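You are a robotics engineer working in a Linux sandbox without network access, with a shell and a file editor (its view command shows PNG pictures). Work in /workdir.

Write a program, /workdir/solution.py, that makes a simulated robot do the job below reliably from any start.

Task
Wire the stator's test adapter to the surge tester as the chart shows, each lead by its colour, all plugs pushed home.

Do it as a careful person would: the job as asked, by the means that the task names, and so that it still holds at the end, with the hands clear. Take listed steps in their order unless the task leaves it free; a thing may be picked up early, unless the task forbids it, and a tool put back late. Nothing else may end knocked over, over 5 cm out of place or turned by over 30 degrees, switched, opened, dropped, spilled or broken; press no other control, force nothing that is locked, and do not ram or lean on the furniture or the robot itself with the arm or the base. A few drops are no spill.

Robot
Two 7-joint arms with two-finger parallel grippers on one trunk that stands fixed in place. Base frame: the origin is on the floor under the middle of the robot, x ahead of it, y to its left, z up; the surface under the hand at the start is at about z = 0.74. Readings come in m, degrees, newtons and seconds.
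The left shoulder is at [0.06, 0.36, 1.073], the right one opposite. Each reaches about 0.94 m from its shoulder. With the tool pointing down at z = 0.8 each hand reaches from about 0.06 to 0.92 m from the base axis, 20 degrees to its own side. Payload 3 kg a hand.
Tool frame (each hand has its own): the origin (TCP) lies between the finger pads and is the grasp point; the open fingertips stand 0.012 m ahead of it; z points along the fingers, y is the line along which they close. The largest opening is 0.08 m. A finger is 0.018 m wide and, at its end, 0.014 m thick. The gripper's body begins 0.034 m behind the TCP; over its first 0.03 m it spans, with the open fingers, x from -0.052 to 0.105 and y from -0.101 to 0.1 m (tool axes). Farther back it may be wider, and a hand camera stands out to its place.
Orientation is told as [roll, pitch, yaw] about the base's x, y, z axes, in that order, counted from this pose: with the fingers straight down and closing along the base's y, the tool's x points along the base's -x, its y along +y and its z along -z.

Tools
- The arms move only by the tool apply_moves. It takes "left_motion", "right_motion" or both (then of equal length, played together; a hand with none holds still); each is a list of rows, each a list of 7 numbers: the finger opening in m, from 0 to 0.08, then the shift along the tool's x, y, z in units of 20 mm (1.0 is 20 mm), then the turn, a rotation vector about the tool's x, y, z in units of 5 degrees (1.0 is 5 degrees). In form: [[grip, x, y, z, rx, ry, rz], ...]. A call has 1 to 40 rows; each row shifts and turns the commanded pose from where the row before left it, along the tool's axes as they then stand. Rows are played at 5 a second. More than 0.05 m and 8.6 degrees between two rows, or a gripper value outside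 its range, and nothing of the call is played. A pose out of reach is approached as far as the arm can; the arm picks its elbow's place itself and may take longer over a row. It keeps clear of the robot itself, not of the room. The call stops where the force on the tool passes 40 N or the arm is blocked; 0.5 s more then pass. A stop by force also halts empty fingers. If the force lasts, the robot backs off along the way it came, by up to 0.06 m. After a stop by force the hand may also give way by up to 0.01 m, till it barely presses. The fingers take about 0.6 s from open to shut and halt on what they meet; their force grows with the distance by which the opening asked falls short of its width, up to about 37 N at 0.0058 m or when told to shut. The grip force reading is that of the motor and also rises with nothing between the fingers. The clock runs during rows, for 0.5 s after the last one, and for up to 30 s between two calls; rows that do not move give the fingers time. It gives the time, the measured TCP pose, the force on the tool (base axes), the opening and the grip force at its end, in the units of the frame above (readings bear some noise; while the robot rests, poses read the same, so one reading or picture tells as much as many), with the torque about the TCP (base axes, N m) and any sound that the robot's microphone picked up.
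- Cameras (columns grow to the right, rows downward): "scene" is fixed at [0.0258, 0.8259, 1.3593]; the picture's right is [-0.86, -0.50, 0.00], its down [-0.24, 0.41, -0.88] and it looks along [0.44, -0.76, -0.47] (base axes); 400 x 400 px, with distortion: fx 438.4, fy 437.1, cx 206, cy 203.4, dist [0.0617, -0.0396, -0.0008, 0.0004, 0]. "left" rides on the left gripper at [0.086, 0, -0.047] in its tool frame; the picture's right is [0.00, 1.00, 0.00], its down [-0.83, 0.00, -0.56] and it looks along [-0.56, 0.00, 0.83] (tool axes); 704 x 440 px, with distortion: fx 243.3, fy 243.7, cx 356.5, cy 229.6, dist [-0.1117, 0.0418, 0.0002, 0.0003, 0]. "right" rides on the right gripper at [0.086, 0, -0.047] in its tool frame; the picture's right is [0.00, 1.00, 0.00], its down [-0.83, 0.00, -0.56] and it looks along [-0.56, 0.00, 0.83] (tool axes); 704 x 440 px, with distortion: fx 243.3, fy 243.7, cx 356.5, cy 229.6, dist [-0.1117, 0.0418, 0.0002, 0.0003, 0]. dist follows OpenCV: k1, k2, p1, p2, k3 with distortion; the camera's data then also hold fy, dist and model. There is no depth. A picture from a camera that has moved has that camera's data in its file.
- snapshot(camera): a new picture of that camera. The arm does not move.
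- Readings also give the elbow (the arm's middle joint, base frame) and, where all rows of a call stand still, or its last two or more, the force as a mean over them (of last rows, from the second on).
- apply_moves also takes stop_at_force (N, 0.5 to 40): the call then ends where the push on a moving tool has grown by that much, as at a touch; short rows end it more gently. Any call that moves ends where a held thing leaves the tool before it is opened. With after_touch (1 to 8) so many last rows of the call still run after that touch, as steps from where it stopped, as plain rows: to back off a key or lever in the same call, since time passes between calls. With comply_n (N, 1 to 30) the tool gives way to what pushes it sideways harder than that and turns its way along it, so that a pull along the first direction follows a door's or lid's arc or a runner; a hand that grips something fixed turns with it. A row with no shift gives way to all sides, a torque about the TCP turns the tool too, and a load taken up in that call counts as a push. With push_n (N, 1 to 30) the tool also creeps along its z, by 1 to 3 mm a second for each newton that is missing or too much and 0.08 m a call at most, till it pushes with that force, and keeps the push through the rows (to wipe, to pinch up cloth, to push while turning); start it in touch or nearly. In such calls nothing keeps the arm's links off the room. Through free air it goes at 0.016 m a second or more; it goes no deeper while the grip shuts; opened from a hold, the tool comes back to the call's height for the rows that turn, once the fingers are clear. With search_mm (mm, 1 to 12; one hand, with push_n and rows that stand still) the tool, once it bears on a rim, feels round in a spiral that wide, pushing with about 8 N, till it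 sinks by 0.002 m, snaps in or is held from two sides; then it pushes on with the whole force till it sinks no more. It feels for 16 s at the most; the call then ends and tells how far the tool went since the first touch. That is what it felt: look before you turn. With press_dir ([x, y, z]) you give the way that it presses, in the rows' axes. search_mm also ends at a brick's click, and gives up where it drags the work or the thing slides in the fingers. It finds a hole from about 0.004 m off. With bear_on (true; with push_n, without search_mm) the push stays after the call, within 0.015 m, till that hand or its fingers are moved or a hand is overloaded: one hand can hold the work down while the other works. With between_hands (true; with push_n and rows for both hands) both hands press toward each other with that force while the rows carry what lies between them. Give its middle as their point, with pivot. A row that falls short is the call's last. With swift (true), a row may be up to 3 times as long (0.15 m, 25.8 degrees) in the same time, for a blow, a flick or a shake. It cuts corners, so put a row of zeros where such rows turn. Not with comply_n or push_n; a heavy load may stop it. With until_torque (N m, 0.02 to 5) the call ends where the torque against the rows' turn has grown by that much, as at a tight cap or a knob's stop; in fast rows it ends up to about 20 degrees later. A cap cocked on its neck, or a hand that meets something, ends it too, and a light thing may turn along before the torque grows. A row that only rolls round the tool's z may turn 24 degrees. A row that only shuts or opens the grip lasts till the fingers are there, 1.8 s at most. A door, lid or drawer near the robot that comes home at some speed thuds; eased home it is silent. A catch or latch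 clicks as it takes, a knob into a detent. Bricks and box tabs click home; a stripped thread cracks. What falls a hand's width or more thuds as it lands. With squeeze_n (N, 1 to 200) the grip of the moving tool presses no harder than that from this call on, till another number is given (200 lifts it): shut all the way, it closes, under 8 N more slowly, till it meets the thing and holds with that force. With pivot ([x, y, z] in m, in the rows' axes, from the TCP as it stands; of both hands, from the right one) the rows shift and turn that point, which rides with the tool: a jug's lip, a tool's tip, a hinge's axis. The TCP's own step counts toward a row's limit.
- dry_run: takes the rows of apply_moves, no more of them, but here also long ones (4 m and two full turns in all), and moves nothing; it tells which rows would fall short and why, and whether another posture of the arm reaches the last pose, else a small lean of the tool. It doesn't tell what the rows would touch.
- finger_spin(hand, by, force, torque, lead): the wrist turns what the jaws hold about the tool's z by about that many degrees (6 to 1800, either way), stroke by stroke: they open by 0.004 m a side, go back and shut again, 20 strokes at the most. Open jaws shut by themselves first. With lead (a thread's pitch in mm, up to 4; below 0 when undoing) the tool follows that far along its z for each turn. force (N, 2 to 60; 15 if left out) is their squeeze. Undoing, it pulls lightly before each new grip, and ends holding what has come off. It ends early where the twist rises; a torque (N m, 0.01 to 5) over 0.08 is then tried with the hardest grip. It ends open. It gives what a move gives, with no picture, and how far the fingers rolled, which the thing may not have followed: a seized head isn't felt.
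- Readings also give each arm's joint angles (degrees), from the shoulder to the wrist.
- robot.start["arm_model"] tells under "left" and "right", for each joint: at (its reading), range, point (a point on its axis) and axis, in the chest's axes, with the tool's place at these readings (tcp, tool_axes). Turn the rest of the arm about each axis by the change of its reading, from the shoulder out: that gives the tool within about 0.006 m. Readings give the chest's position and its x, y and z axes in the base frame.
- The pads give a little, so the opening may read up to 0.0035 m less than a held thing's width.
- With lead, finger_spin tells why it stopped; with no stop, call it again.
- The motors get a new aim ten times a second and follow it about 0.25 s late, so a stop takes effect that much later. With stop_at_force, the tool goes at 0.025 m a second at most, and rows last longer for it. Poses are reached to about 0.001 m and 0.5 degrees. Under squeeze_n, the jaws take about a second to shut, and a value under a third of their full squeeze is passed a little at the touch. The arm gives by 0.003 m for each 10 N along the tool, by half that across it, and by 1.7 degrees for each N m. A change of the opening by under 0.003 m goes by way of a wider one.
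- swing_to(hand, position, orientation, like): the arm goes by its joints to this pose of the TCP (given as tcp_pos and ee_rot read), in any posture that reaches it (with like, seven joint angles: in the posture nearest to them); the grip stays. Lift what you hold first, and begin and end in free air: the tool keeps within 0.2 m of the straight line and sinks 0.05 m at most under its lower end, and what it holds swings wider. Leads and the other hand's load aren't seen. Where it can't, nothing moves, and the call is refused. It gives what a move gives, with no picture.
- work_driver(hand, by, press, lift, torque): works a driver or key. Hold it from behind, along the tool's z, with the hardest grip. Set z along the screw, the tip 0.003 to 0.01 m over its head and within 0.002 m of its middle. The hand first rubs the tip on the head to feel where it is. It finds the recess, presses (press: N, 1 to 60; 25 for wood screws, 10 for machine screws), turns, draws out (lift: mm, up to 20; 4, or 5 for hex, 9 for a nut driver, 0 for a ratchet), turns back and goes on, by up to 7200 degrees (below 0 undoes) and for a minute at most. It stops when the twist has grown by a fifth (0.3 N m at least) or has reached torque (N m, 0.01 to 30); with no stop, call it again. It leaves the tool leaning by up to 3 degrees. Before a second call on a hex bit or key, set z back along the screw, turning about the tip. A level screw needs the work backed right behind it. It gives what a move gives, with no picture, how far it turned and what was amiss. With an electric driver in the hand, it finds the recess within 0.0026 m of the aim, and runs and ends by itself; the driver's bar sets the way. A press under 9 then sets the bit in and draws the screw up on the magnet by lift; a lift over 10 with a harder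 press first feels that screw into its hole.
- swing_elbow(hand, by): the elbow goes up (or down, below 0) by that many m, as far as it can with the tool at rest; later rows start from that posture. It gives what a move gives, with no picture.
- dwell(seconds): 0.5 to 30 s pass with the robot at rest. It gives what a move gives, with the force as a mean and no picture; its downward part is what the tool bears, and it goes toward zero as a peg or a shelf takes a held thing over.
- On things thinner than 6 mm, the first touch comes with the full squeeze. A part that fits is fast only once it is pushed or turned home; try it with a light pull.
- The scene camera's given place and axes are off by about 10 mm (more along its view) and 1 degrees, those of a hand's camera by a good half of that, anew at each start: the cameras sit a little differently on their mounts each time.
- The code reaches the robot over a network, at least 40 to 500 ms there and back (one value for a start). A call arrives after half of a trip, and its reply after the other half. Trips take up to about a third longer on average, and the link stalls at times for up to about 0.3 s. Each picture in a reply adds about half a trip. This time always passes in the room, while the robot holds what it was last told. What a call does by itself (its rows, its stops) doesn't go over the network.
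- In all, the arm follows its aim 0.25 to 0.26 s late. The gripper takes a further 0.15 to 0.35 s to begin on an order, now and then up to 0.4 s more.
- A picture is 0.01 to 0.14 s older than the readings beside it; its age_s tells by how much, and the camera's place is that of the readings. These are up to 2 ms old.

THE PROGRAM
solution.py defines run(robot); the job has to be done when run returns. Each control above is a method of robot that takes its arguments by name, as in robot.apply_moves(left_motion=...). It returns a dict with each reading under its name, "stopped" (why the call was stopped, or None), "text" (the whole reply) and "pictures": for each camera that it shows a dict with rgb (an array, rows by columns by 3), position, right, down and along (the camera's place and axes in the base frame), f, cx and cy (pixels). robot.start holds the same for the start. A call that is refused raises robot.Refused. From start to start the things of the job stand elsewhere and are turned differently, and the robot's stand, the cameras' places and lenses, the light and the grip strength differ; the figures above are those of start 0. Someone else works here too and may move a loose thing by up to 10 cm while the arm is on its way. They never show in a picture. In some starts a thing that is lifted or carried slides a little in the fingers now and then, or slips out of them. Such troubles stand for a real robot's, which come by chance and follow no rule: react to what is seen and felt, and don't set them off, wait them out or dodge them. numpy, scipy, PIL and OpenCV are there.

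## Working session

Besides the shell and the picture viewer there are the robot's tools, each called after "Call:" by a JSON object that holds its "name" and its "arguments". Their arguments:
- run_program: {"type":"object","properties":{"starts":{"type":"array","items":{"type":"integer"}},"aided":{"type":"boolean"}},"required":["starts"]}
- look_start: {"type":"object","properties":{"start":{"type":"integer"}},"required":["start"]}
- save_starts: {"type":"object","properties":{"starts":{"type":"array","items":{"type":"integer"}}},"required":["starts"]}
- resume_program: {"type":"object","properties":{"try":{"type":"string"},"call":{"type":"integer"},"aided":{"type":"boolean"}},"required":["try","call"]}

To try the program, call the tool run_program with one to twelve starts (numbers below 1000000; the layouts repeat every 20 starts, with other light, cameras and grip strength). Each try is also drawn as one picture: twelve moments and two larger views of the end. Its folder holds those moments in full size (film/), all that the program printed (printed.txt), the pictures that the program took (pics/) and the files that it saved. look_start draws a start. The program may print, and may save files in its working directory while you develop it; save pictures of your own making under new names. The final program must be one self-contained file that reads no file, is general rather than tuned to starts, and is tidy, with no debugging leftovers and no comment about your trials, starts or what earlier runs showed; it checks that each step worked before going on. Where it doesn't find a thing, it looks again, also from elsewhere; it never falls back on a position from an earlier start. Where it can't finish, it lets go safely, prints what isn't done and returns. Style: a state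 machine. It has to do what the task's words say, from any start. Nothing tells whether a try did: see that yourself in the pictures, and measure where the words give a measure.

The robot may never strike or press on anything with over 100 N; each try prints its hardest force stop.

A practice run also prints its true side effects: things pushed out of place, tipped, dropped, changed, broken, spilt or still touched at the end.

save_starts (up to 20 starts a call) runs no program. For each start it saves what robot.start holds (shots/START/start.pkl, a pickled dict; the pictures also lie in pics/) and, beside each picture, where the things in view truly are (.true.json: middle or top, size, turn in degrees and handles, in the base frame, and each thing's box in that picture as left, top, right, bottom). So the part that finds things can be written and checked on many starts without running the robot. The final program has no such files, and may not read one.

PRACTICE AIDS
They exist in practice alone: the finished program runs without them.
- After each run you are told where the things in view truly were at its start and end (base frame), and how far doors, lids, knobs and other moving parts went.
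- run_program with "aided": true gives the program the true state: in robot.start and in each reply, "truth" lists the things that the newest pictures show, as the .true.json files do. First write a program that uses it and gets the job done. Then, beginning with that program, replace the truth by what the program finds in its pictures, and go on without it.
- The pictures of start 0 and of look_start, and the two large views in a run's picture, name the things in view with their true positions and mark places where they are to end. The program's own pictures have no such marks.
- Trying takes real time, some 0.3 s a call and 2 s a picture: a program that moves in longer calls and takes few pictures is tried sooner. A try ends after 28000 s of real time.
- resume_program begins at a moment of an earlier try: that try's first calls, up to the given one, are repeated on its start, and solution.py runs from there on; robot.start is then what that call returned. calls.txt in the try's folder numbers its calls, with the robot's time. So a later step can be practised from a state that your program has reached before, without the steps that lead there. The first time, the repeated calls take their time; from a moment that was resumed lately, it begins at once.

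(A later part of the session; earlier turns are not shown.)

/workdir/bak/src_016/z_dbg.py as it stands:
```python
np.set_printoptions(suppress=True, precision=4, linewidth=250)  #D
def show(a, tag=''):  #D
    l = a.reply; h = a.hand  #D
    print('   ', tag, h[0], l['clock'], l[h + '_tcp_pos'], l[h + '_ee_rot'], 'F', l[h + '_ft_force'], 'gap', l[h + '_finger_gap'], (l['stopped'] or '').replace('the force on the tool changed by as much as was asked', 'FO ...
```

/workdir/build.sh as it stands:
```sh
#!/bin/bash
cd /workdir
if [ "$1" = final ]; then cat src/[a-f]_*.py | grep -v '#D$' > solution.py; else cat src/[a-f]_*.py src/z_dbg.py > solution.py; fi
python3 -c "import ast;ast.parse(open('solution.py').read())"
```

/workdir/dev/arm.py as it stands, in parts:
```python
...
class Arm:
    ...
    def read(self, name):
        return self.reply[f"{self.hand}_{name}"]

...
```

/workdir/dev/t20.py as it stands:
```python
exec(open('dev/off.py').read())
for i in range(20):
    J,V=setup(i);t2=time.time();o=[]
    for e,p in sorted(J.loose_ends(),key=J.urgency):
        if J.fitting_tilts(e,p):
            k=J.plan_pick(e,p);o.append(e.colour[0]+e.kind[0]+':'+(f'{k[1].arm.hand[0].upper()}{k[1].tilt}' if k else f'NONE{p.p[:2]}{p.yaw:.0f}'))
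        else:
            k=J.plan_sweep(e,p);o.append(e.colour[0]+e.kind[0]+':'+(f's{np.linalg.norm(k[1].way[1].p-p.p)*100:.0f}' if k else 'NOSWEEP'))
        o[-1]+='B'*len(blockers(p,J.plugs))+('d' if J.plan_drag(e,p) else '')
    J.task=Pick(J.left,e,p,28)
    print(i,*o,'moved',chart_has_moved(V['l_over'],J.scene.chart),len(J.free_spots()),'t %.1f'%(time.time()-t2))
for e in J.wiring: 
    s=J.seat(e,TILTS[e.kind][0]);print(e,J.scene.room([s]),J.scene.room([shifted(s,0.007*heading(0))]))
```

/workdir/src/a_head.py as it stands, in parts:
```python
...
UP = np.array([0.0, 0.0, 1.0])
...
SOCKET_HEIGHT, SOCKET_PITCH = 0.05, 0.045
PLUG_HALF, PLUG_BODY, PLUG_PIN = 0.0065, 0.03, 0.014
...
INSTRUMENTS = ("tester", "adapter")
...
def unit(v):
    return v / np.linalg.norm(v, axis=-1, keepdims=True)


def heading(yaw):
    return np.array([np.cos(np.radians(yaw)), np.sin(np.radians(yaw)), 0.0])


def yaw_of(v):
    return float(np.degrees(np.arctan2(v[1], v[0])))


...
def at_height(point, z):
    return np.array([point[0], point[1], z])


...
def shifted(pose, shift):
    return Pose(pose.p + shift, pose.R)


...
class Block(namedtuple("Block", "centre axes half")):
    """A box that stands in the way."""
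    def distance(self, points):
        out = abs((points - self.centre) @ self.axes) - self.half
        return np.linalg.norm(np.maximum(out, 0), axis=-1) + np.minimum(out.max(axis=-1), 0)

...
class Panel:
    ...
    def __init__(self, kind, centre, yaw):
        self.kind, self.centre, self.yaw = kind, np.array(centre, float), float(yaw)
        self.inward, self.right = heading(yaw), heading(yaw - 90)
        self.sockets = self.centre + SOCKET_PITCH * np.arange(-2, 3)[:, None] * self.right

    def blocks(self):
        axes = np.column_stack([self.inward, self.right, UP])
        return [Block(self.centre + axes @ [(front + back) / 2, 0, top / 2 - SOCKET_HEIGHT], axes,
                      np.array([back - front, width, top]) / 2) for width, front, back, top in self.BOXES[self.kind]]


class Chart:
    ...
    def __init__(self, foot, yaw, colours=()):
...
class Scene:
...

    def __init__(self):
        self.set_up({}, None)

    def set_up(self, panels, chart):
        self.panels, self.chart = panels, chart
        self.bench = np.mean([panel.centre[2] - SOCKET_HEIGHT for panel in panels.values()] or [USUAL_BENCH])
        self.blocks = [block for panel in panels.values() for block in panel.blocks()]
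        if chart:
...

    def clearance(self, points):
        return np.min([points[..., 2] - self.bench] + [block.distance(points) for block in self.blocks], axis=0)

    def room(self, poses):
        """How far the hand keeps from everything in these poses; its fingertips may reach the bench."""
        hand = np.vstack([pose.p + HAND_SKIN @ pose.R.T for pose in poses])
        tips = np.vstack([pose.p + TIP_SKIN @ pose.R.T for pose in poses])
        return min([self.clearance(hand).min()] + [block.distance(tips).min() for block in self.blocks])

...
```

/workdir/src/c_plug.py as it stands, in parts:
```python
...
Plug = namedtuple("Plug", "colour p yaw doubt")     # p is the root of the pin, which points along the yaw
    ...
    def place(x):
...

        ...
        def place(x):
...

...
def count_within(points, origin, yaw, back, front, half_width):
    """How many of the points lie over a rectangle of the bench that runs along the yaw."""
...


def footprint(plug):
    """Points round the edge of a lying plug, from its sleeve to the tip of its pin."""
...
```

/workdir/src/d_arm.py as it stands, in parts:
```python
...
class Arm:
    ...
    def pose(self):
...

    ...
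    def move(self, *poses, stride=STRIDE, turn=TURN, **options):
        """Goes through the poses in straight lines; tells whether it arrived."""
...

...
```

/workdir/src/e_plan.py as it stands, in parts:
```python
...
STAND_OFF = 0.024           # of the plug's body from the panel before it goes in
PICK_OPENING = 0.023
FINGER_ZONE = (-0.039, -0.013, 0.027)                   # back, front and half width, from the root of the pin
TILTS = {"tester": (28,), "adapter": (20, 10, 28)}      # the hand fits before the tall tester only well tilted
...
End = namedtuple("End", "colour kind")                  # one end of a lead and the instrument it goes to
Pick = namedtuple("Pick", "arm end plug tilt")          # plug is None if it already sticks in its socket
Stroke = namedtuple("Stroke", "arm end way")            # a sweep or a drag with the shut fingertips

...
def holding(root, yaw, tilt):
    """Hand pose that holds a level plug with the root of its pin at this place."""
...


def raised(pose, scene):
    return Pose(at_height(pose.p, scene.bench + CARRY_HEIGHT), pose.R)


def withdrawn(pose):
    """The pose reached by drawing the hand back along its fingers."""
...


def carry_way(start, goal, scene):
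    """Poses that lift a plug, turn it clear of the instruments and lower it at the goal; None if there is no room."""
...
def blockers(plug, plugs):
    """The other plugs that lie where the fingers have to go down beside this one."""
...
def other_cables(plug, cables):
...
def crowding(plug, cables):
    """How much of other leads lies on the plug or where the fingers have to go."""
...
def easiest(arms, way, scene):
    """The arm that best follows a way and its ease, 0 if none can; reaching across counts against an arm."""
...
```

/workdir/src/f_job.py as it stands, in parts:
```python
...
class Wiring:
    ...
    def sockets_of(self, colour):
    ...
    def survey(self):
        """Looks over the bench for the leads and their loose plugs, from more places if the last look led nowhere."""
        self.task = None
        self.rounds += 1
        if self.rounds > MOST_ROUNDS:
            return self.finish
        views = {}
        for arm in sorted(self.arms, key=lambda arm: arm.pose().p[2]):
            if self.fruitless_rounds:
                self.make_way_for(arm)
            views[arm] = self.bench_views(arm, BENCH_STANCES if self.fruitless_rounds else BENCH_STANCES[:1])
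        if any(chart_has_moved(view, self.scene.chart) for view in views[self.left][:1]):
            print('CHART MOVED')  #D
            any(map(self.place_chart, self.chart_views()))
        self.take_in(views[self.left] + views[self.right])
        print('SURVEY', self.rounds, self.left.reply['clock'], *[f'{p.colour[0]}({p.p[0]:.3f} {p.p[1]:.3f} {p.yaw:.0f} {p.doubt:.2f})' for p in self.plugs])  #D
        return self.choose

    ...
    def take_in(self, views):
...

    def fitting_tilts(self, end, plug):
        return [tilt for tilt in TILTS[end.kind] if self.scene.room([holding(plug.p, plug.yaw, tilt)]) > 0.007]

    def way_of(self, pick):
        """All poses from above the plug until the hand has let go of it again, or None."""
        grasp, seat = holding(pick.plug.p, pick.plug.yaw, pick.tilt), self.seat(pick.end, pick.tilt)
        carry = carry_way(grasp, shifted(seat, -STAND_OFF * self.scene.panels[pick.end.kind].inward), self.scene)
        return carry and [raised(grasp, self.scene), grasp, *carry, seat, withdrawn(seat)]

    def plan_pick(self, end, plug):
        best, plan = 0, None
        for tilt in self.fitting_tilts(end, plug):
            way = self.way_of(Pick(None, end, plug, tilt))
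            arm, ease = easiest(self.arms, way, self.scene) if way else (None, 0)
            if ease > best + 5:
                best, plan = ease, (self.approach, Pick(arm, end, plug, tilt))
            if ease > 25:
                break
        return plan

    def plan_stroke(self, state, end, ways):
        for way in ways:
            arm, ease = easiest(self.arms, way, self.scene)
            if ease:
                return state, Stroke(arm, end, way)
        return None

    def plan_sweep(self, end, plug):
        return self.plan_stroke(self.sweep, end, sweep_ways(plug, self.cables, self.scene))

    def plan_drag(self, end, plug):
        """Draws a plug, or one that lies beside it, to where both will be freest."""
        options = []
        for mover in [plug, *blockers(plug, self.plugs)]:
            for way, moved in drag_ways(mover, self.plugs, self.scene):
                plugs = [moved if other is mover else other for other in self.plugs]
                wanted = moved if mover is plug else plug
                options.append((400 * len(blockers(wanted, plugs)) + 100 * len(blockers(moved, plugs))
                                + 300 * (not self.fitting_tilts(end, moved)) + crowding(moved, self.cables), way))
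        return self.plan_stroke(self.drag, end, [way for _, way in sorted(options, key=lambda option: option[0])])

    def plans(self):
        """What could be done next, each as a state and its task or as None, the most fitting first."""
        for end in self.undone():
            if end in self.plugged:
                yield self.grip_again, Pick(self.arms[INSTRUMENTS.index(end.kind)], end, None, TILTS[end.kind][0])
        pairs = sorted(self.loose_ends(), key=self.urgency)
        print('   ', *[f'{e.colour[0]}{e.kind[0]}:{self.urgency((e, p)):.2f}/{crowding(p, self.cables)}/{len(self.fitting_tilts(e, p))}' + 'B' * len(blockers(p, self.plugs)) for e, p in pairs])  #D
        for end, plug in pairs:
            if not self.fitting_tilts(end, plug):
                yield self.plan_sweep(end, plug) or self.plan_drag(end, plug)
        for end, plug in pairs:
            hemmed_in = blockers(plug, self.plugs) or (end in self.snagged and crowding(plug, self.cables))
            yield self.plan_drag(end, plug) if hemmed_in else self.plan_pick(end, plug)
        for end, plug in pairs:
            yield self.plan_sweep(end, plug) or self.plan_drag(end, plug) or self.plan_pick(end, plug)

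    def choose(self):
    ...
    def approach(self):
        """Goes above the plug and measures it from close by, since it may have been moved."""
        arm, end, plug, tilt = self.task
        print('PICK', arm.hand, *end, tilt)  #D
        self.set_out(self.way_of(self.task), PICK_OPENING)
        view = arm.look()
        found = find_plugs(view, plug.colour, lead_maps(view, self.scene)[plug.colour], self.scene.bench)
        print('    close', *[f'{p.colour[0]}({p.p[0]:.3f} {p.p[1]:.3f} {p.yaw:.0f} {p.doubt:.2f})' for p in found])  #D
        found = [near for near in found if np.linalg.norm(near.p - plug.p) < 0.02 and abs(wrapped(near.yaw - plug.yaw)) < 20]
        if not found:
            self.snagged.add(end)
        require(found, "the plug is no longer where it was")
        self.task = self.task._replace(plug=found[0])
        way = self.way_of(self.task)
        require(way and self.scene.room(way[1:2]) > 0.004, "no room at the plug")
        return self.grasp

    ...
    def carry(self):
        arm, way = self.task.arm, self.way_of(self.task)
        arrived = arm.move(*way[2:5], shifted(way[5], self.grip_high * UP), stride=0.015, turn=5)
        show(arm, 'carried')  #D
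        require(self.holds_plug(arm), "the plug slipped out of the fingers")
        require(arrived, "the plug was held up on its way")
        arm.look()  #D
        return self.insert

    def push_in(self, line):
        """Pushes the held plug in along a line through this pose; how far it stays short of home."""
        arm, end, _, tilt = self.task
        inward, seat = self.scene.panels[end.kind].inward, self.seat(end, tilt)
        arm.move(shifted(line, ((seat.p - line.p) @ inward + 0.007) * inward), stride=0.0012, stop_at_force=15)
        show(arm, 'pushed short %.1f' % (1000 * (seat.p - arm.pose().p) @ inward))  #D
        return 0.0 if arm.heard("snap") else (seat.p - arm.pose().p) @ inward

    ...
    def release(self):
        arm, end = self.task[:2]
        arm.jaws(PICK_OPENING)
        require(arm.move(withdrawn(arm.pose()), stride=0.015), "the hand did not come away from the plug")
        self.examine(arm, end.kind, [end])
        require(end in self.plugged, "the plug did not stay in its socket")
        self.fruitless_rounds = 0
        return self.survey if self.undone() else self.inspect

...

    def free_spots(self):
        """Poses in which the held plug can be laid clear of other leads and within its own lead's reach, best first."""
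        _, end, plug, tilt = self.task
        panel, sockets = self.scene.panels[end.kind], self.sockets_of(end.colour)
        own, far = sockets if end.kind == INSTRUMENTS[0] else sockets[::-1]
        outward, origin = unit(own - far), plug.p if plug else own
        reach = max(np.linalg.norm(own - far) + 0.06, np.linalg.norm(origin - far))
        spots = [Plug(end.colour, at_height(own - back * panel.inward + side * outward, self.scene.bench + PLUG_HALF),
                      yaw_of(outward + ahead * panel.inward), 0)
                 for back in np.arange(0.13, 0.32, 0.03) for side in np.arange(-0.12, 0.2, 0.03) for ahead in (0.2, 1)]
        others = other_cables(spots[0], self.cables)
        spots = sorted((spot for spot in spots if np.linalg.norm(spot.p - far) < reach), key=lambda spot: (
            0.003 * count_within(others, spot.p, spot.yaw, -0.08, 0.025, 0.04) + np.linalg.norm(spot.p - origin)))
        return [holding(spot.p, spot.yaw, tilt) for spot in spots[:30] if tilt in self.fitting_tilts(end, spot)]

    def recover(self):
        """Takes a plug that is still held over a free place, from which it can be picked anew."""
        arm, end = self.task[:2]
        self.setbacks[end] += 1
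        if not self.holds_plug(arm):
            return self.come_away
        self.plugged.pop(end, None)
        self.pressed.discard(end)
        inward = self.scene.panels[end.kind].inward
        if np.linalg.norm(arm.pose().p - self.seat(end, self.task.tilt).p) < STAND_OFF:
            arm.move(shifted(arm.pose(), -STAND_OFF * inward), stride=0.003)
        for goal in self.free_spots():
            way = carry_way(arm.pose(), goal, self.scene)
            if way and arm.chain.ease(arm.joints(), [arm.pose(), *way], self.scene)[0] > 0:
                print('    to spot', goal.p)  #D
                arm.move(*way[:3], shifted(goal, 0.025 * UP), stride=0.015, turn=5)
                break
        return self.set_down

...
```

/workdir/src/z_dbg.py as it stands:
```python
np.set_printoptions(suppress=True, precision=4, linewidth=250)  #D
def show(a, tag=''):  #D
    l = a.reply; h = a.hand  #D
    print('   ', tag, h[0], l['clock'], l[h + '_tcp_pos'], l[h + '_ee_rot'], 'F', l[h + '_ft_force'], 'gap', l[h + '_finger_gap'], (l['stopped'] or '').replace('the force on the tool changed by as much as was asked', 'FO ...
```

```bash
cd /workdir && cp -r src bak/src_020 && cat > dev/ed.py <<'EOF'
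def sub(path, old, new, count=1):
    s=open(path).read()
    assert s.count(old)>=1, (path, old)
    if count==1: assert s.count(old)==1, (path, old, s.count(old))
    open(path,'w').write(s.replace(old,new))
A,B,C,D,E,F=['src/'+n+'.py' for n in 'a_head b_view c_plug d_arm e_plan f_job'.split()]
EOF
python3 - <<'EOF'
exec(open('dev/ed.py').read())
sub(A,'''        self.sockets = self.centre + SOCKET_PITCH * np.arange(-2, 3)[:, None] * self.right

    def blocks(self):
        axes = np.column_stack([self.inward, self.right, UP])
        return [Block(self.centre + axes @ [(front + back) / 2, 0, top / 2 - SOCKET_HEIGHT], axes,
                      np.array([back - front, width, top]) / 2) for width, front, back, top in self.BOXES[self.kind]]
''','''        self.axes = np.column_stack([self.inward, self.right, UP])
        self.sockets = self.centre + SOCKET_PITCH * np.arange(-2, 3)[:, None] * self.right

    def blocks(self):
        return [Block(self.centre + self.axes @ [(front + back) / 2, 0, top / 2 - SOCKET_HEIGHT], self.axes,
                      np.array([back - front, width, top]) / 2) for width, front, back, top in self.BOXES[self.kind]]

    def stub(self, index):
        """The room taken up by a plug in this socket and by the stiff end of its cable."""
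        return Block(self.sockets[index] + self.axes @ [-0.04, 0, -0.005], self.axes, np.array([0.04, 0.008, 0.011]))
''')
sub(A,'''    def __init__(self):
        self.set_up({}, None)
''','''    def __init__(self):
        self.set_up({}, None)
        self.stubs = []
''')
sub(A,'''        return np.min([points[..., 2] - self.bench] + [block.distance(points) for block in self.blocks], axis=0)
''','''        return np.min([points[..., 2] - self.bench] + [block.distance(points) for block in self.blocks + self.stubs], axis=0)
''')
sub(A,'''[block.distance(tips).min() for block in self.blocks])''','''[block.distance(tips).min() for block in self.blocks + self.stubs])''')
sub(E,'''Pick = namedtuple("Pick", "arm end plug tilt")          # plug is None if it already sticks in its socket
''','''Pick = namedtuple("Pick", "arm end plug tilt spot")     # no plug if it sticks in its socket, no spot if it goes there
''')
sub(F,'''        self.take_in(views[self.left] + views[self.right])
''','''        self.take_in(views[self.left] + views[self.right])
        self.scene.stubs = [self.scene.panels[end.kind].stub(self.wiring[end]) for end in self.plugged]
''')
sub(F,'''    def fitting_tilts(self, end, plug):
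        return [tilt for tilt in TILTS[end.kind] if self.scene.room([holding(plug.p, plug.yaw, tilt)]) > 0.007]

    def way_of(self, pick):
        """All poses from above the plug until the hand has let go of it again, or None."""
        grasp, seat = holding(pick.plug.p, pick.plug.yaw, pick.tilt), self.seat(pick.end, pick.tilt)
        carry = carry_way(grasp, shifted(seat, -STAND_OFF * self.scene.panels[pick.end.kind].inward), self.scene)
        return carry and [raised(grasp, self.scene), grasp, *carry, seat, withdrawn(seat)]

    def plan_pick(self, end, plug):
        best, plan = 0, None
        for tilt in self.fitting_tilts(end, plug):
            way = self.way_of(Pick(None, end, plug, tilt))
            arm, ease = easiest(self.arms, way, self.scene) if way else (None, 0)
            if ease > best + 5:
                best, plan = ease, (self.approach, Pick(arm, end, plug, tilt))
            if ease > 25:
                break
        return plan
''','''    def fitting_tilts(self, end, plug):
        return [tilt for tilt in TILTS[end.kind] if has_room(plug, tilt, self.scene)]

    def free_spots(self, end, origin, tilt):
        """Poses in which a plug can be laid clear of other leads and within its own lead's reach, best first."""
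        panel, sockets = self.scene.panels[end.kind], self.sockets_of(end.colour)
        own, far = sockets if end.kind == INSTRUMENTS[0] else sockets[::-1]
        outward = unit(own - far)
        reach = max(np.linalg.norm(own - far) + 0.06, np.linalg.norm(origin - far))
        spots = [Plug(end.colour, at_height(own - back * panel.inward + side * outward, self.scene.bench + PLUG_HALF),
                      yaw_of(outward + ahead * panel.inward), 0)
                 for back in np.arange(0.13, 0.24, 0.03) for side in np.arange(-0.12, 0.2, 0.03) for ahead in (0.2, 1)]
        taken = np.vstack([other_cables(spots[0], self.cables), *(
            footprint(plug) for plug in self.plugs if np.linalg.norm(plug.p - origin) > 0.03)])
        spots = sorted((spot for spot in spots if np.linalg.norm(spot.p - far) < reach), key=lambda spot: (
            0.003 * count_within(taken, spot.p, spot.yaw, -0.06, 0.025, 0.04) + np.linalg.norm(spot.p - origin)))
        return [holding(spot.p, spot.yaw, tilt) for spot in spots[:40]
                if self.fitting_tilts(end, spot) and has_room(spot, tilt, self.scene)]

    def way_of(self, pick):
        """All poses from above the plug until the hand has let go of it again, or None."""
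        grasp, seat = holding(pick.plug.p, pick.plug.yaw, pick.tilt), self.seat(pick.end, pick.tilt)
        before_socket = shifted(seat, -STAND_OFF * self.scene.panels[pick.end.kind].inward)
        carry = carry_way(grasp, pick.spot or before_socket, self.scene)
        return carry and [raised(grasp, self.scene), grasp, *carry, *([] if pick.spot else [seat, withdrawn(seat)])]

    def best_pick(self, picks):
        """The first of these picks that is easy for an arm, or else the easiest."""
        best, plan = 0, None
        for pick in picks:
            way = self.way_of(pick)
            arm, ease = easiest(self.arms, way, self.scene) if way else (None, 0)
            if ease > best + 5:
                best, plan = ease, (self.approach, pick._replace(arm=arm))
            if ease > 25:
                break
        return plan

    def plan_pick(self, end, plug):
        return self.best_pick(Pick(None, end, plug, tilt, None) for tilt in self.fitting_tilts(end, plug))

    def plan_shift(self, end, plug):
        """Picks a plug up in any way that there is room for, only to lay it in a better place."""
        return self.best_pick(Pick(None, end, plug, tilt, spot) for tilt in (0, 14, 28) if has_room(plug, tilt, self.scene)
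                              for spot in self.free_spots(end, plug.p, tilt)[:3])
''')
sub(F,'''    def plans(self):''','''    def plan_room(self, end, plug):
        """Gets a plug out of a place where it cannot be picked; a lead that points at the robot cannot be hooked."""
        hookable = heading(plug.yaw) @ self.scene.panels[end.kind].inward > -0.7
        planners = (self.plan_sweep, self.plan_shift) if hookable else (self.plan_shift, self.plan_sweep)
        return next(filter(None, (plan(end, plug) for plan in (*planners, self.plan_drag))), None)

    def plans(self):''')
sub(F,'''end, None, TILTS[end.kind][0])''','''end, None, TILTS[end.kind][0], None)''')
sub(F,'''                yield self.plan_sweep(end, plug) or self.plan_drag(end, plug)
        for end, plug in pairs:
            hemmed_in = blockers(plug, self.plugs) or (end in self.snagged and crowding(plug, self.cables))
            yield self.plan_drag(end, plug) if hemmed_in else self.plan_pick(end, plug)
        for end, plug in pairs:
            yield self.plan_sweep(end, plug) or self.plan_drag(end, plug) or self.plan_pick(end, plug)
''','''                yield self.plan_room(end, plug)
        for end, plug in pairs:
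            hemmed_in = blockers(plug, self.plugs) or (
                end in self.snagged and (crowding(plug, self.cables) or self.setbacks[end] > 1))
            yield self.plan_drag(end, plug) if hemmed_in else self.plan_pick(end, plug)
        for end, plug in pairs:
            yield self.plan_shift(end, plug) or self.plan_room(end, plug) or self.plan_pick(end, plug)
''')
sub(F,'''        arm, end, plug, tilt = self.task
        print('PICK', arm.hand, *end, tilt)  #D''','''        arm, end, plug = self.task[:3]
        print('PICK', arm.hand, *end, self.task.tilt, self.task.spot.p if self.task.spot else '')  #D''')
sub(F,'''        arm, end, plug, tilt = self.task
        grasp =''','''        arm, end, plug, tilt, _ = self.task
        grasp =''')
sub(F,'''        arm, end, _, tilt = self.task
''','''        arm, end, _, tilt, _ = self.task
''',3)
sub(F,'''        arrived = arm.move(*way[2:5], shifted(way[5], self.grip_high * UP), stride=0.015, turn=5)
''','''        lift = SPOT_HOVER if self.task.spot else self.grip_high
        arrived = arm.move(*way[2:5], shifted(way[5], lift * UP), stride=0.015, turn=5)
''')
sub(F,'''        return self.insert
''','''        return self.set_down if self.task.spot else self.insert
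''')
s=open(F).read()
i=s.index('''    def free_spots(self):''');j=s.index('    def recover(self):')
open(F,'w').write(s[:i]+s[j:])
sub(F,'''        arm, end = self.task[:2]
        self.setbacks[end] += 1
''','''        arm, end = self.task[:2]
        self.setbacks[end] += 1
''')
sub(F,'''        inward = self.scene.panels[end.kind].inward
        if np.linalg.norm(arm.pose().p - self.seat(end, self.task.tilt).p) < STAND_OFF:
            arm.move(shifted(arm.pose(), -STAND_OFF * inward), stride=0.003)
        for goal in self.free_spots():
''','''        seat = self.seat(end, self.task.tilt)
        if np.linalg.norm(arm.pose().p - seat.p) < STAND_OFF:
            arm.move(shifted(arm.pose(), -STAND_OFF * self.scene.panels[end.kind].inward), stride=0.003)
        for goal in self.free_spots(end, (self.task.plug or seat).p, self.task.tilt):
''')
sub(F,'shifted(goal, 0.025 * UP)','shifted(goal, SPOT_HOVER * UP)')
sub(E,'''PICK_OPENING = 0.023
''','''SPOT_HOVER = 0.025          # of a plug over the place where it is then lowered by touch
PICK_OPENING = 0.023
''')
sub(E,'''def raised(pose, scene):''','''def has_room(plug, tilt, scene):
    return scene.room([holding(plug.p, plug.yaw, tilt)]) > 0.007


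def raised(pose, scene):''')
sub('dev/t20.py','''    J.task=Pick(J.left,e,p,28)
''','')
sub('dev/t20.py','len(J.free_spots())','len(J.free_spots(e,p.p,28))')
sub('dev/t20.py',"+('d' if J.plan_drag(e,p) else '')","+('h' if J.plan_shift(e,p) else '')")
EOF
./build.sh && OMP_NUM_THREADS=1 python3 dev/t20.py | cut -c1-200
```

```text
0 ya:s8 ra:s8 rt:R28h ba:L20h bt:R28h yt:R28h gt:R28h ga:R20h moved False 40 t 3.4
1 rt:s24 ra:s21 ba:R10h yt:s8h bt:s8 ya:s8 ga:R20h gt:L28h moved False 40 t 1.7
2 rt:s8 ya:R20h bt:R28h ba:R20h yt:R28h ra:R20h gt:R28h ga:R20h moved False 40 t 2.3
3 rt:s8 ra:s8 yt:R28h ya:s8 ba:L20h bt:R28h ga:R20h gt:R28h moved True 40 t 2.9
4 yt:s8 rt:s8 ya:R20 ra:s8 bt:R28h ba:s8h gt:R28h ga:R20h moved True 40 t 3.6
5 rt:s8 ra:s8h yt:L28h ba:L20h bt:R28h ya:s8 ga:NONE[ 0.2646 -0.4415]-99h gt:R28h moved True 40 t 3.4
6 ra:s8 rt:s8 ba:R20h bt:L28h yt:R28h ya:L20h gt:R28h ga:R20h moved False 40 t 2.9
7 rt:L28h yt:L28h ba:R20h ya:R20h bt:R28h ra:s8 gt:R28h ga:R20h moved True 40 t 3.8
8 ra:s8 rt:s8h bt:R28h ba:R20h ya:R20h yt:L28h gt:R28h ga:R20h moved True 40 t 3.2
9 rt:s8 ra:s8 ya:R20h yt:R28h ba:L20h bt:R28h gt:R28h ga:R20h moved True 40 t 4.5
10 rt:s21 ra:R10h yt:s8h bt:R28h ba:R20h ya:s8 gt:L28h ga:R20h moved True 40 t 2.2
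11 rt:s8 ya:s8 yt:R28h ra:R10h ba:L20h bt:R28h ga:R20h gt:R28h moved True 40 t 4.5
12 rt:s8 ra:s8h ya:L20h yt:R28h ba:R20h bt:R28h ga:NONE[ 0.2844 -0.4514]-96h gt:R28h moved True 40 t 4.3
13 rt:s8 ya:R20h ra:R20h yt:R28h ba:L20h bt:R28h ga:R20h gt:R28h moved False 40 t 4.4
14 rt:s20 ra:s8h ya:R20h yt:L28h ba:R20h bt:L28h gt:R28h ga:R20h moved True 40 t 2.8
15 yt:s8 ya:R20 rt:s8h ba:R20h bt:L28h ra:R20h ga:R20h gt:R28h moved True 40 t 5.2
16 rt:s22 ra:R20h yt:L28h bt:R28h ba:L20h ya:R20h ga:L20h gt:R28h moved True 40 t 3.5
17 rt:s23 ra:s8 yt:s8 ya:R20h ba:R20h bt:R28h gt:R28h ga:R20h moved True 40 t 1.8
18 rt:s8 yt:R28h ra:R20h ba:R20h ya:R20h bt:L28h gt:L28h ga:s8 moved True 40 t 2.7
19 rt:s8 ra:s23 ya:s8 yt:L28h bt:R28h ba:R20h ga:NONE[ 0.3021 -0.4504]-98h gt:R28h moved True 40 t 4.2
End(colour='red', kind='tester') 0.0046213601850585845 -0.002378639804672761
End(colour='red', kind='adapter') 0.015438524693018735 0.008438528100508713
End(colour='yellow', kind='tester') 0.004621360185058543 -0.0023786398046727886
End(colour='yellow', kind='adapter') 0.015438524693018735 0.008438528100508741
End(colour='blue', kind='tester') 0.004621360185058515 -0.00237863980467283
End(colour='blue', kind='adapter') 0.015438524693018763 0.008438528100508769
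End(colour='green', kind='tester') 0.004621360185058501 -0.00237863980467283
End(colour='green', kind='adapter') 0.01543852469301879 0.008438528100508796
```

Call:
{"name": "run_program", "arguments": {"starts": [44,45,46,47,48,50,52,53,54,55,59,62]}}

```text
start 44: the program ran to its end; ended at 630 s after 332 calls; force stops 0; side effects: none; picture: runs/021_start44/film.png
truly, at the start (base frame, m): red test lead middle [0.501, -0.252, 0.743]; red plug middle [0.471, 0.047, 0.746], turned -32.0 degrees; red plug middle [0.524, -0.551, 0.746], turned -13.0 degrees; yellow test lead middle [0.509, -0.304, 0.743]; yellow plug middle [0.526, -0.003, 0.746], turned 135.0 degrees; yellow plug middle [0.487, -0.605, 0.746], turned -147.0 degrees; blue test lead middle [0.425, -0.228, 0.743]; blue plug middle [0.371, 0.071, 0.746], turned 171.0 degrees; blue plug middle [0.479, -0.525, 0.746], turned 171.0 degrees; green test lead middle [0.412, -0.229, 0.742]; green plug middle [0.439, 0.124, 0.746], turned -79.0 degrees; green plug middle [0.375, -0.583, 0.746], turned -139.0 degrees
truly, at the end (base frame, m): red test lead middle [0.436, -0.164, 0.76]; red plug middle [0.572, 0.01, 0.79], turned -89.0 degrees; red plug middle [0.572, -0.275, 0.79], turned -83.0 degrees; yellow test lead middle [0.434, -0.185, 0.761]; yellow plug middle [0.572, -0.035, 0.79], turned 69.0 degrees; yellow plug middle [0.572, -0.32, 0.79], turned 86.0 degrees; blue test lead middle [0.431, -0.205, 0.76]; blue plug middle [0.572, -0.08, 0.79], turned 28.0 degrees; blue plug middle [0.572, -0.365, 0.79], turned 109.0 degrees; green test lead middle [0.434, -0.197, 0.765]; green plug middle [0.572, 0.055, 0.79], turned -87.0 degrees; green plug middle [0.572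, -0.455, 0.79], turned 78.0 degrees

start 45: the program ran to its end; ended at 794 s after 410 calls; force stops 0; side effects: none; picture: runs/021_start45/film.png
truly, at the start (base frame, m): red test lead middle [0.539, -0.135, 0.743]; red plug middle [0.551, 0.165, 0.746], turned 116.0 degrees; red plug middle [0.515, -0.438, 0.746], turned 59.0 degrees; yellow test lead middle [0.511, 0.028, 0.743]; yellow plug middle [0.471, 0.327, 0.746], turned -154.0 degrees; yellow plug middle [0.545, -0.272, 0.746], turned -109.0 degrees; blue test lead middle [0.404, 0.026, 0.743]; blue plug middle [0.403, 0.328, 0.746], turned -40.0 degrees; blue plug middle [0.4, -0.276, 0.746], turned -143.0 degrees; green test lead middle [0.318, -0.075, 0.742]; green plug middle [0.365, 0.279, 0.746], turned -137.0 degrees; green plug middle [0.267, -0.428, 0.746], turned -163.0 degrees
truly, at the end (base frame, m): red test lead middle [0.429, -0.058, 0.761]; red plug middle [0.572, 0.11, 0.79], turned 88.0 degrees; red plug middle [0.572, -0.175, 0.79], turned -161.0 degrees; yellow test lead middle [0.425, -0.078, 0.758]; yellow plug middle [0.572, 0.065, 0.79], turned 16.0 degrees; yellow plug middle [0.572, -0.22, 0.79], turned -167.0 degrees; blue test lead middle [0.429, -0.106, 0.759]; blue plug middle [0.572, 0.02, 0.79], turned -5.0 degrees; blue plug middle [0.572, -0.265, 0.79], turned 143.0 degrees; green test lead middle [0.436, -0.096, 0.762]; green plug middle [0.572, 0.155, 0.79], turned -46.0 degrees; green plug middle [0.572, -0.355, 0.79], turned -146.0 degrees

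start 46: the program ran to its end; ended at 565 s after 299 calls; force stops 0; side effects: none; picture: runs/021_start46/film.png
truly, at the start (base frame, m): red test lead middle [0.477, 0.0, 0.743]; red plug middle [0.469, 0.302, 0.746], turned -165.0 degrees; red plug middle [0.479, -0.302, 0.746], turned -122.0 degrees; yellow test lead middle [0.337, 0.034, 0.743]; yellow plug middle [0.38, 0.324, 0.746], turned -169.0 degrees; yellow plug middle [0.279, -0.245, 0.746], turned -103.0 degrees; blue test lead middle [0.439, -0.095, 0.743]; blue plug middle [0.431, 0.207, 0.746], turned -38.0 degrees; blue plug middle [0.443, -0.397, 0.746], turned -142.0 degrees; green test lead middle [0.309, -0.149, 0.743]; green plug middle [0.3, 0.203, 0.746], turned -113.0 degrees; green plug middle [0.324, -0.501, 0.746], turned -142.0 degrees
truly, at the end (base frame, m): red test lead middle [0.426, -0.038, 0.758]; red plug middle [0.572, 0.11, 0.79], turned -20.0 degrees; red plug middle [0.572, -0.175, 0.79], turned 158.0 degrees; yellow test lead middle [0.426, -0.063, 0.763]; yellow plug middle [0.572, 0.065, 0.79], turned -98.0 degrees; yellow plug middle [0.572, -0.22, 0.79], turned -113.0 degrees; blue test lead middle [0.436, -0.098, 0.761]; blue plug middle [0.572, 0.02, 0.79], turned -29.0 degrees; blue plug middle [0.572, -0.265, 0.79], turned -179.0 degrees; green test lead middle [0.437, -0.102, 0.762]; green plug middle [0.572, 0.155, 0.79], turned 71.0 degrees; green plug middle [0.572, -0.355, 0.79], turned -66.0 degrees

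start 47: the program ran to its end; ended at 478 s after 259 calls; force stops 0; side effects: none; picture: runs/021_start47/film.png
truly, at the start (base frame, m): red test lead middle [0.499, -0.063, 0.743]; red plug middle [0.467, 0.237, 0.746], turned -147.0 degrees; red plug middle [0.527, -0.364, 0.746], turned -108.0 degrees; yellow test lead middle [0.444, -0.155, 0.744]; yellow plug middle [0.441, 0.146, 0.746], turned -1.0 degrees; yellow plug middle [0.462, -0.455, 0.746], turned -157.0 degrees; blue test lead middle [0.471, -0.219, 0.743]; blue plug middle [0.404, 0.072, 0.746], turned -41.0 degrees; blue plug middle [0.538, -0.511, 0.746], turned 16.0 degrees; green test lead middle [0.363, -0.186, 0.742]; green plug middle [0.373, 0.171, 0.746], turned -131.0 degrees; green plug middle [0.348, -0.543, 0.746], turned -158.0 degrees
truly, at the end (base frame, m): red test lead middle [0.475, -0.081, 0.759]; red plug middle [0.622, 0.06, 0.79], turned -39.0 degrees; red plug middle [0.622, -0.225, 0.79], turned -115.0 degrees; yellow test lead middle [0.482, -0.144, 0.759]; yellow plug middle [0.622, 0.015, 0.79], turned -46.0 degrees; yellow plug middle [0.622, -0.27, 0.79], turned -179.0 degrees; blue test lead middle [0.476, -0.178, 0.76]; blue plug middle [0.622, -0.03, 0.79], turned 61.0 degrees; blue plug middle [0.622, -0.315, 0.79], turned 174.0 degrees; green test lead middle [0.484, -0.15, 0.764]; green plug middle [0.622, 0.105, 0.79], turned -14.0 degrees; green plug middle [0.622, -0.405, 0.79], turned -36.0 degrees

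start 48: the program ran to its end; ended at 558 s after 316 calls; force stops 0; side effects: none; picture: runs/021_start48/film.png
truly, at the start (base frame, m): red test lead middle [0.576, -0.063, 0.743]; red plug middle [0.581, 0.239, 0.746], turned -168.0 degrees; red plug middle [0.566, -0.365, 0.746], turned -125.0 degrees; yellow test lead middle [0.447, -0.039, 0.743]; yellow plug middle [0.449, 0.263, 0.746], turned -162.0 degrees; yellow plug middle [0.44, -0.341, 0.746], turned -116.0 degrees; blue test lead middle [0.491, -0.213, 0.743]; blue plug middle [0.494, 0.089, 0.746], turned -40.0 degrees; blue plug middle [0.483, -0.515, 0.746], turned -144.0 degrees; green test lead middle [0.354, -0.166, 0.742]; green plug middle [0.352, 0.191, 0.746], turned -129.0 degrees; green plug middle [0.351, -0.523, 0.746], turned -156.0 degrees; wiring chart middle [0.795, 0.341, 0.873], turned -72.0 degrees
truly, at the end (base frame, m): red test lead middle [0.486, -0.116, 0.76]; red plug middle [0.622, 0.06, 0.79], turned 83.0 degrees; red plug middle [0.622, -0.225, 0.79], turned -166.0 degrees; yellow test lead middle [0.478, -0.139, 0.76]; yellow plug middle [0.622, 0.015, 0.79], turned -25.0 degrees; yellow plug middle [0.622, -0.27, 0.79], turned 138.0 degrees; blue test lead middle [0.477, -0.171, 0.758]; blue plug middle [0.622, -0.03, 0.79], turned -64.0 degrees; blue plug middle [0.622, -0.315, 0.79], turned -85.0 degrees; green test lead middle [0.486, -0.147, 0.763]; green plug middle [0.622, 0.105, 0.79], turned -34.0 degrees; green plug middle [0.622, -0.405, 0.79], turned -47.0 degrees

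start 50: the program ran to its end; ended at 661 s after 350 calls; force stops 0; side effects: none; picture: runs/021_start50/film.png
truly, at the start (base frame, m): red test lead middle [0.642, -0.149, 0.743]; red plug middle [0.673, 0.149, 0.746], turned 178.0 degrees; red plug middle [0.611, -0.446, 0.746], turned -86.0 degrees; yellow test lead middle [0.606, -0.006, 0.743]; yellow plug middle [0.571, 0.29, 0.746], turned -66.0 degrees; yellow plug middle [0.631, -0.3, 0.747], turned -91.0 degrees; blue test lead middle [0.505, -0.198, 0.743]; blue plug middle [0.434, 0.096, 0.746], turned -49.0 degrees; blue plug middle [0.547, -0.499, 0.746], turned 111.0 degrees; green test lead middle [0.483, -0.137, 0.742]; green plug middle [0.465, 0.218, 0.746], turned -111.0 degrees; green plug middle [0.502, -0.492, 0.746], turned 171.0 degrees
truly, at the end (base frame, m): red test lead middle [0.534, -0.063, 0.76]; red plug middle [0.672, 0.11, 0.79], turned 55.0 degrees; red plug middle [0.672, -0.175, 0.79], turned -154.0 degrees; yellow test lead middle [0.526, -0.075, 0.76]; yellow plug middle [0.672, 0.065, 0.79], turned 7.0 degrees; yellow plug middle [0.672, -0.22, 0.79], turned -113.0 degrees; blue test lead middle [0.527, -0.11, 0.761]; blue plug middle [0.672, 0.02, 0.79], turned 66.0 degrees; blue plug middle [0.672, -0.265, 0.79], turned -124.0 degrees; green test lead middle [0.538, -0.098, 0.757]; green plug middle [0.672, 0.155, 0.79], turned -19.0 degrees; green plug middle [0.672, -0.355, 0.79], turned -109.0 degrees

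start 52: the program ran to its end; ended at 692 s after 335 calls; force stops 0; side effects: none; picture: runs/021_start52/film.png
truly, at the start (base frame, m): red test lead middle [0.525, -0.127, 0.743]; red plug middle [0.57, 0.172, 0.746], turned -176.0 degrees; red plug middle [0.475, -0.425, 0.746], turned -132.0 degrees; yellow test lead middle [0.426, -0.004, 0.743]; yellow plug middle [0.415, 0.301, 0.746], turned 128.0 degrees; yellow plug middle [0.426, -0.303, 0.746], turned 72.0 degrees; blue test lead middle [0.392, -0.147, 0.743]; blue plug middle [0.43, 0.153, 0.746], turned -54.0 degrees; blue plug middle [0.348, -0.446, 0.746], turned -150.0 degrees; green test lead middle [0.319, -0.084, 0.742]; green plug middle [0.346, 0.272, 0.746], turned -134.0 degrees; green plug middle [0.286, -0.439, 0.746], turned -160.0 degrees; wiring chart middle [0.745, 0.411, 0.873], turned -81.0 degrees
truly, at the end (base frame, m): red test lead middle [0.427, -0.045, 0.759]; red plug middle [0.572, 0.11, 0.79], turned -23.0 degrees; red plug middle [0.572, -0.175, 0.79], turned -118.0 degrees; yellow test lead middle [0.425, -0.063, 0.759]; yellow plug middle [0.572, 0.065, 0.79], turned -23.0 degrees; yellow plug middle [0.572, -0.22, 0.79], turned 105.0 degrees; blue test lead middle [0.426, -0.126, 0.76]; blue plug middle [0.572, 0.02, 0.79], turned -91.0 degrees; blue plug middle [0.572, -0.265, 0.79], turned -163.0 degrees; green test lead middle [0.436, -0.1, 0.763]; green plug middle [0.572, 0.155, 0.79], turned 31.0 degrees; green plug middle [0.572, -0.355, 0.79], turned 81.0 degrees

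start 53: the program ran to its end; ended at 586 s after 288 calls; force stops 0; side effects: none; picture: runs/021_start53/film.png
truly, at the start (base frame, m): red test lead middle [0.502, -0.169, 0.743]; red plug middle [0.511, 0.133, 0.746], turned -169.0 degrees; red plug middle [0.487, -0.47, 0.746], turned -125.0 degrees; yellow test lead middle [0.441, 0.004, 0.743]; yellow plug middle [0.428, 0.306, 0.746], turned -159.0 degrees; yellow plug middle [0.449, -0.298, 0.746], turned -113.0 degrees; blue test lead middle [0.355, -0.083, 0.743]; blue plug middle [0.386, 0.217, 0.747], turned -105.0 degrees; blue plug middle [0.344, -0.385, 0.746], turned -76.0 degrees; green test lead middle [0.387, -0.056, 0.742]; green plug middle [0.348, 0.298, 0.746], turned -93.0 degrees; green plug middle [0.418, -0.411, 0.746], turned -98.0 degrees; wiring chart middle [0.639, 0.411, 0.873], turned -75.0 degrees
truly, at the end (base frame, m): red test lead middle [0.438, -0.05, 0.76]; red plug middle [0.572, 0.11, 0.79], turned 90.0 degrees; red plug middle [0.572, -0.175, 0.79], turned -35.0 degrees; yellow test lead middle [0.429, -0.065, 0.759]; yellow plug middle [0.572, 0.065, 0.79], turned 34.0 degrees; yellow plug middle [0.572, -0.22, 0.79], turned 106.0 degrees; blue test lead middle [0.426, -0.109, 0.763]; blue plug middle [0.572, 0.02, 0.79], turned 130.0 degrees; blue plug middle [0.572, -0.265, 0.79], turned -171.0 degrees; green test lead middle [0.44, -0.09, 0.759]; green plug middle [0.572, 0.155, 0.79], turned 148.0 degrees; green plug middle [0.572, -0.355, 0.79], turned 100.0 degrees

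start 54: the program ran to its end; ended at 593 s after 315 calls; force stops 0; side effects: none; picture: runs/021_start54/film.png
truly, at the start (base frame, m): red test lead middle [0.579, -0.131, 0.743]; red plug middle [0.626, 0.167, 0.746], turned -176.0 degrees; red plug middle [0.527, -0.428, 0.746], turned -133.0 degrees; yellow test lead middle [0.496, 0.008, 0.743]; yellow plug middle [0.495, 0.311, 0.746], turned -162.0 degrees; yellow plug middle [0.491, -0.293, 0.746], turned -115.0 degrees; blue test lead middle [0.449, -0.095, 0.743]; blue plug middle [0.442, 0.207, 0.746], turned -38.0 degrees; blue plug middle [0.451, -0.397, 0.746], turned -142.0 degrees; green test lead middle [0.379, -0.115, 0.742]; green plug middle [0.393, 0.242, 0.746], turned -132.0 degrees; green plug middle [0.36, -0.471, 0.746], turned -158.0 degrees; wiring chart middle [0.724, 0.414, 0.873], turned -82.0 degrees
truly, at the end (base frame, m): red test lead middle [0.48, -0.057, 0.759]; red plug middle [0.622, 0.11, 0.79], turned -71.0 degrees; red plug middle [0.622, -0.175, 0.79], turned -161.0 degrees; yellow test lead middle [0.475, -0.071, 0.76]; yellow plug middle [0.622, 0.065, 0.79], turned 65.0 degrees; yellow plug middle [0.622, -0.22, 0.79], turned 122.0 degrees; blue test lead middle [0.478, -0.11, 0.761]; blue plug middle [0.622, 0.02, 0.79], turned 67.0 degrees; blue plug middle [0.622, -0.265, 0.79], turned -150.0 degrees; green test lead middle [0.486, -0.099, 0.763]; green plug middle [0.622, 0.155, 0.79], turned -72.0 degrees; green plug middle [0.622, -0.355, 0.79], turned -81.0 degrees

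start 55: the program ran to its end; ended at 714 s after 368 calls; force stops 0; side effects: none; picture: runs/021_start55/film.png
truly, at the start (base frame, m): red test lead middle [0.502, -0.004, 0.743]; red plug middle [0.54, 0.296, 0.746], turned -174.0 degrees; red plug middle [0.459, -0.302, 0.746], turned -131.0 degrees; yellow test lead middle [0.551, -0.221, 0.743]; yellow plug middle [0.551, 0.081, 0.746], turned -162.0 degrees; yellow plug middle [0.545, -0.523, 0.746], turned -115.0 degrees; blue test lead middle [0.436, -0.122, 0.743]; blue plug middle [0.448, 0.179, 0.746], turned -42.0 degrees; blue plug middle [0.419, -0.424, 0.746], turned -146.0 degrees; green test lead middle [0.398, -0.082, 0.742]; green plug middle [0.421, 0.274, 0.746], turned -133.0 degrees; green plug middle [0.369, -0.438, 0.746], turned -160.0 degrees
truly, at the end (base frame, m): red test lead middle [0.425, -0.032, 0.758]; red plug middle [0.572, 0.11, 0.79], turned -2.0 degrees; red plug middle [0.572, -0.175, 0.79], turned 175.0 degrees; yellow test lead middle [0.459, -0.119, 0.758]; yellow plug middle [0.572, 0.065, 0.79], turned 90.0 degrees; yellow plug middle [0.572, -0.22, 0.79], turned -79.0 degrees; blue test lead middle [0.438, -0.091, 0.761]; blue plug middle [0.572, 0.02, 0.79], turned 40.0 degrees; blue plug middle [0.572, -0.265, 0.79], turned -151.0 degrees; green test lead middle [0.437, -0.101, 0.761]; green plug middle [0.572, 0.155, 0.79], turned -120.0 degrees; green plug middle [0.572, -0.355, 0.79], turned 119.0 degrees

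start 59: the program ran to its end; ended at 765 s after 340 calls; force stops 0; side effects: none; picture: runs/021_start59/film.png
truly, at the start (base frame, m): red test lead middle [0.559, -0.169, 0.743]; red plug middle [0.536, 0.131, 0.746], turned 131.0 degrees; red plug middle [0.58, -0.471, 0.746], turned 62.0 degrees; yellow test lead middle [0.497, -0.061, 0.743]; yellow plug middle [0.452, 0.238, 0.746], turned -153.0 degrees; yellow plug middle [0.536, -0.36, 0.746], turned -107.0 degrees; blue test lead middle [0.34, -0.165, 0.744]; blue plug middle [0.361, 0.134, 0.746], turned -10.0 degrees; blue plug middle [0.339, -0.463, 0.746], turned 164.0 degrees; green test lead middle [0.359, -0.088, 0.742]; green plug middle [0.416, 0.264, 0.746], turned 78.0 degrees; green plug middle [0.303, -0.438, 0.746], turned -146.0 degrees
truly, at the end (base frame, m): red test lead middle [0.435, -0.068, 0.759]; red plug middle [0.572, 0.11, 0.79], turned -5.0 degrees; red plug middle [0.572, -0.175, 0.79], turned 95.0 degrees; yellow test lead middle [0.426, -0.086, 0.759]; yellow plug middle [0.572, 0.065, 0.79], turned 78.0 degrees; yellow plug middle [0.572, -0.22, 0.79], turned -143.0 degrees; blue test lead middle [0.431, -0.136, 0.758]; blue plug middle [0.572, 0.02, 0.79], turned 29.0 degrees; blue plug middle [0.572, -0.265, 0.79], turned 10.0 degrees; green test lead middle [0.435, -0.1, 0.764]; green plug middle [0.572, 0.155, 0.79], turned 70.0 degrees; green plug middle [0.572, -0.355, 0.79], turned -170.0 degrees

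start 62: the program ran to its end; ended at 550 s after 293 calls; force stops 0; side effects: none; picture: runs/021_start62/film.png
truly, at the start (base frame, m): red test lead middle [0.561, -0.13, 0.743]; red plug middle [0.557, 0.172, 0.746], turned 3.0 degrees; red plug middle [0.559, -0.432, 0.746], turned 0.0 degrees; yellow test lead middle [0.608, -0.306, 0.743]; yellow plug middle [0.544, -0.011, 0.747], turned -77.0 degrees; yellow plug middle [0.666, -0.602, 0.746], turned 172.0 degrees; blue test lead middle [0.508, -0.264, 0.743]; blue plug middle [0.467, 0.035, 0.746], turned -32.0 degrees; blue plug middle [0.543, -0.564, 0.746], turned -136.0 degrees; green test lead middle [0.423, -0.3, 0.742]; green plug middle [0.376, 0.054, 0.746], turned -122.0 degrees; green plug middle [0.464, -0.654, 0.746], turned -149.0 degrees; wiring chart middle [0.707, 0.303, 0.873], turned -85.0 degrees
truly, at the end (base frame, m): red test lead middle [0.529, -0.124, 0.757]; red plug middle [0.672, 0.01, 0.79], turned 38.0 degrees; red plug middle [0.672, -0.275, 0.79], turned 160.0 degrees; yellow test lead middle [0.604, -0.183, 0.763]; yellow plug middle [0.672, -0.035, 0.79], turned -116.0 degrees; yellow plug middle [0.672, -0.32, 0.79], turned -112.0 degrees; blue test lead middle [0.526, -0.227, 0.759]; blue plug middle [0.672, -0.08, 0.79], turned 48.0 degrees; blue plug middle [0.672, -0.365, 0.79], turned -112.0 degrees; green test lead middle [0.537, -0.202, 0.762]; green plug middle [0.672, 0.055, 0.79], turned 72.0 degrees; green plug middle [0.672, -0.455, 0.79], turned -72.0 degrees
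```

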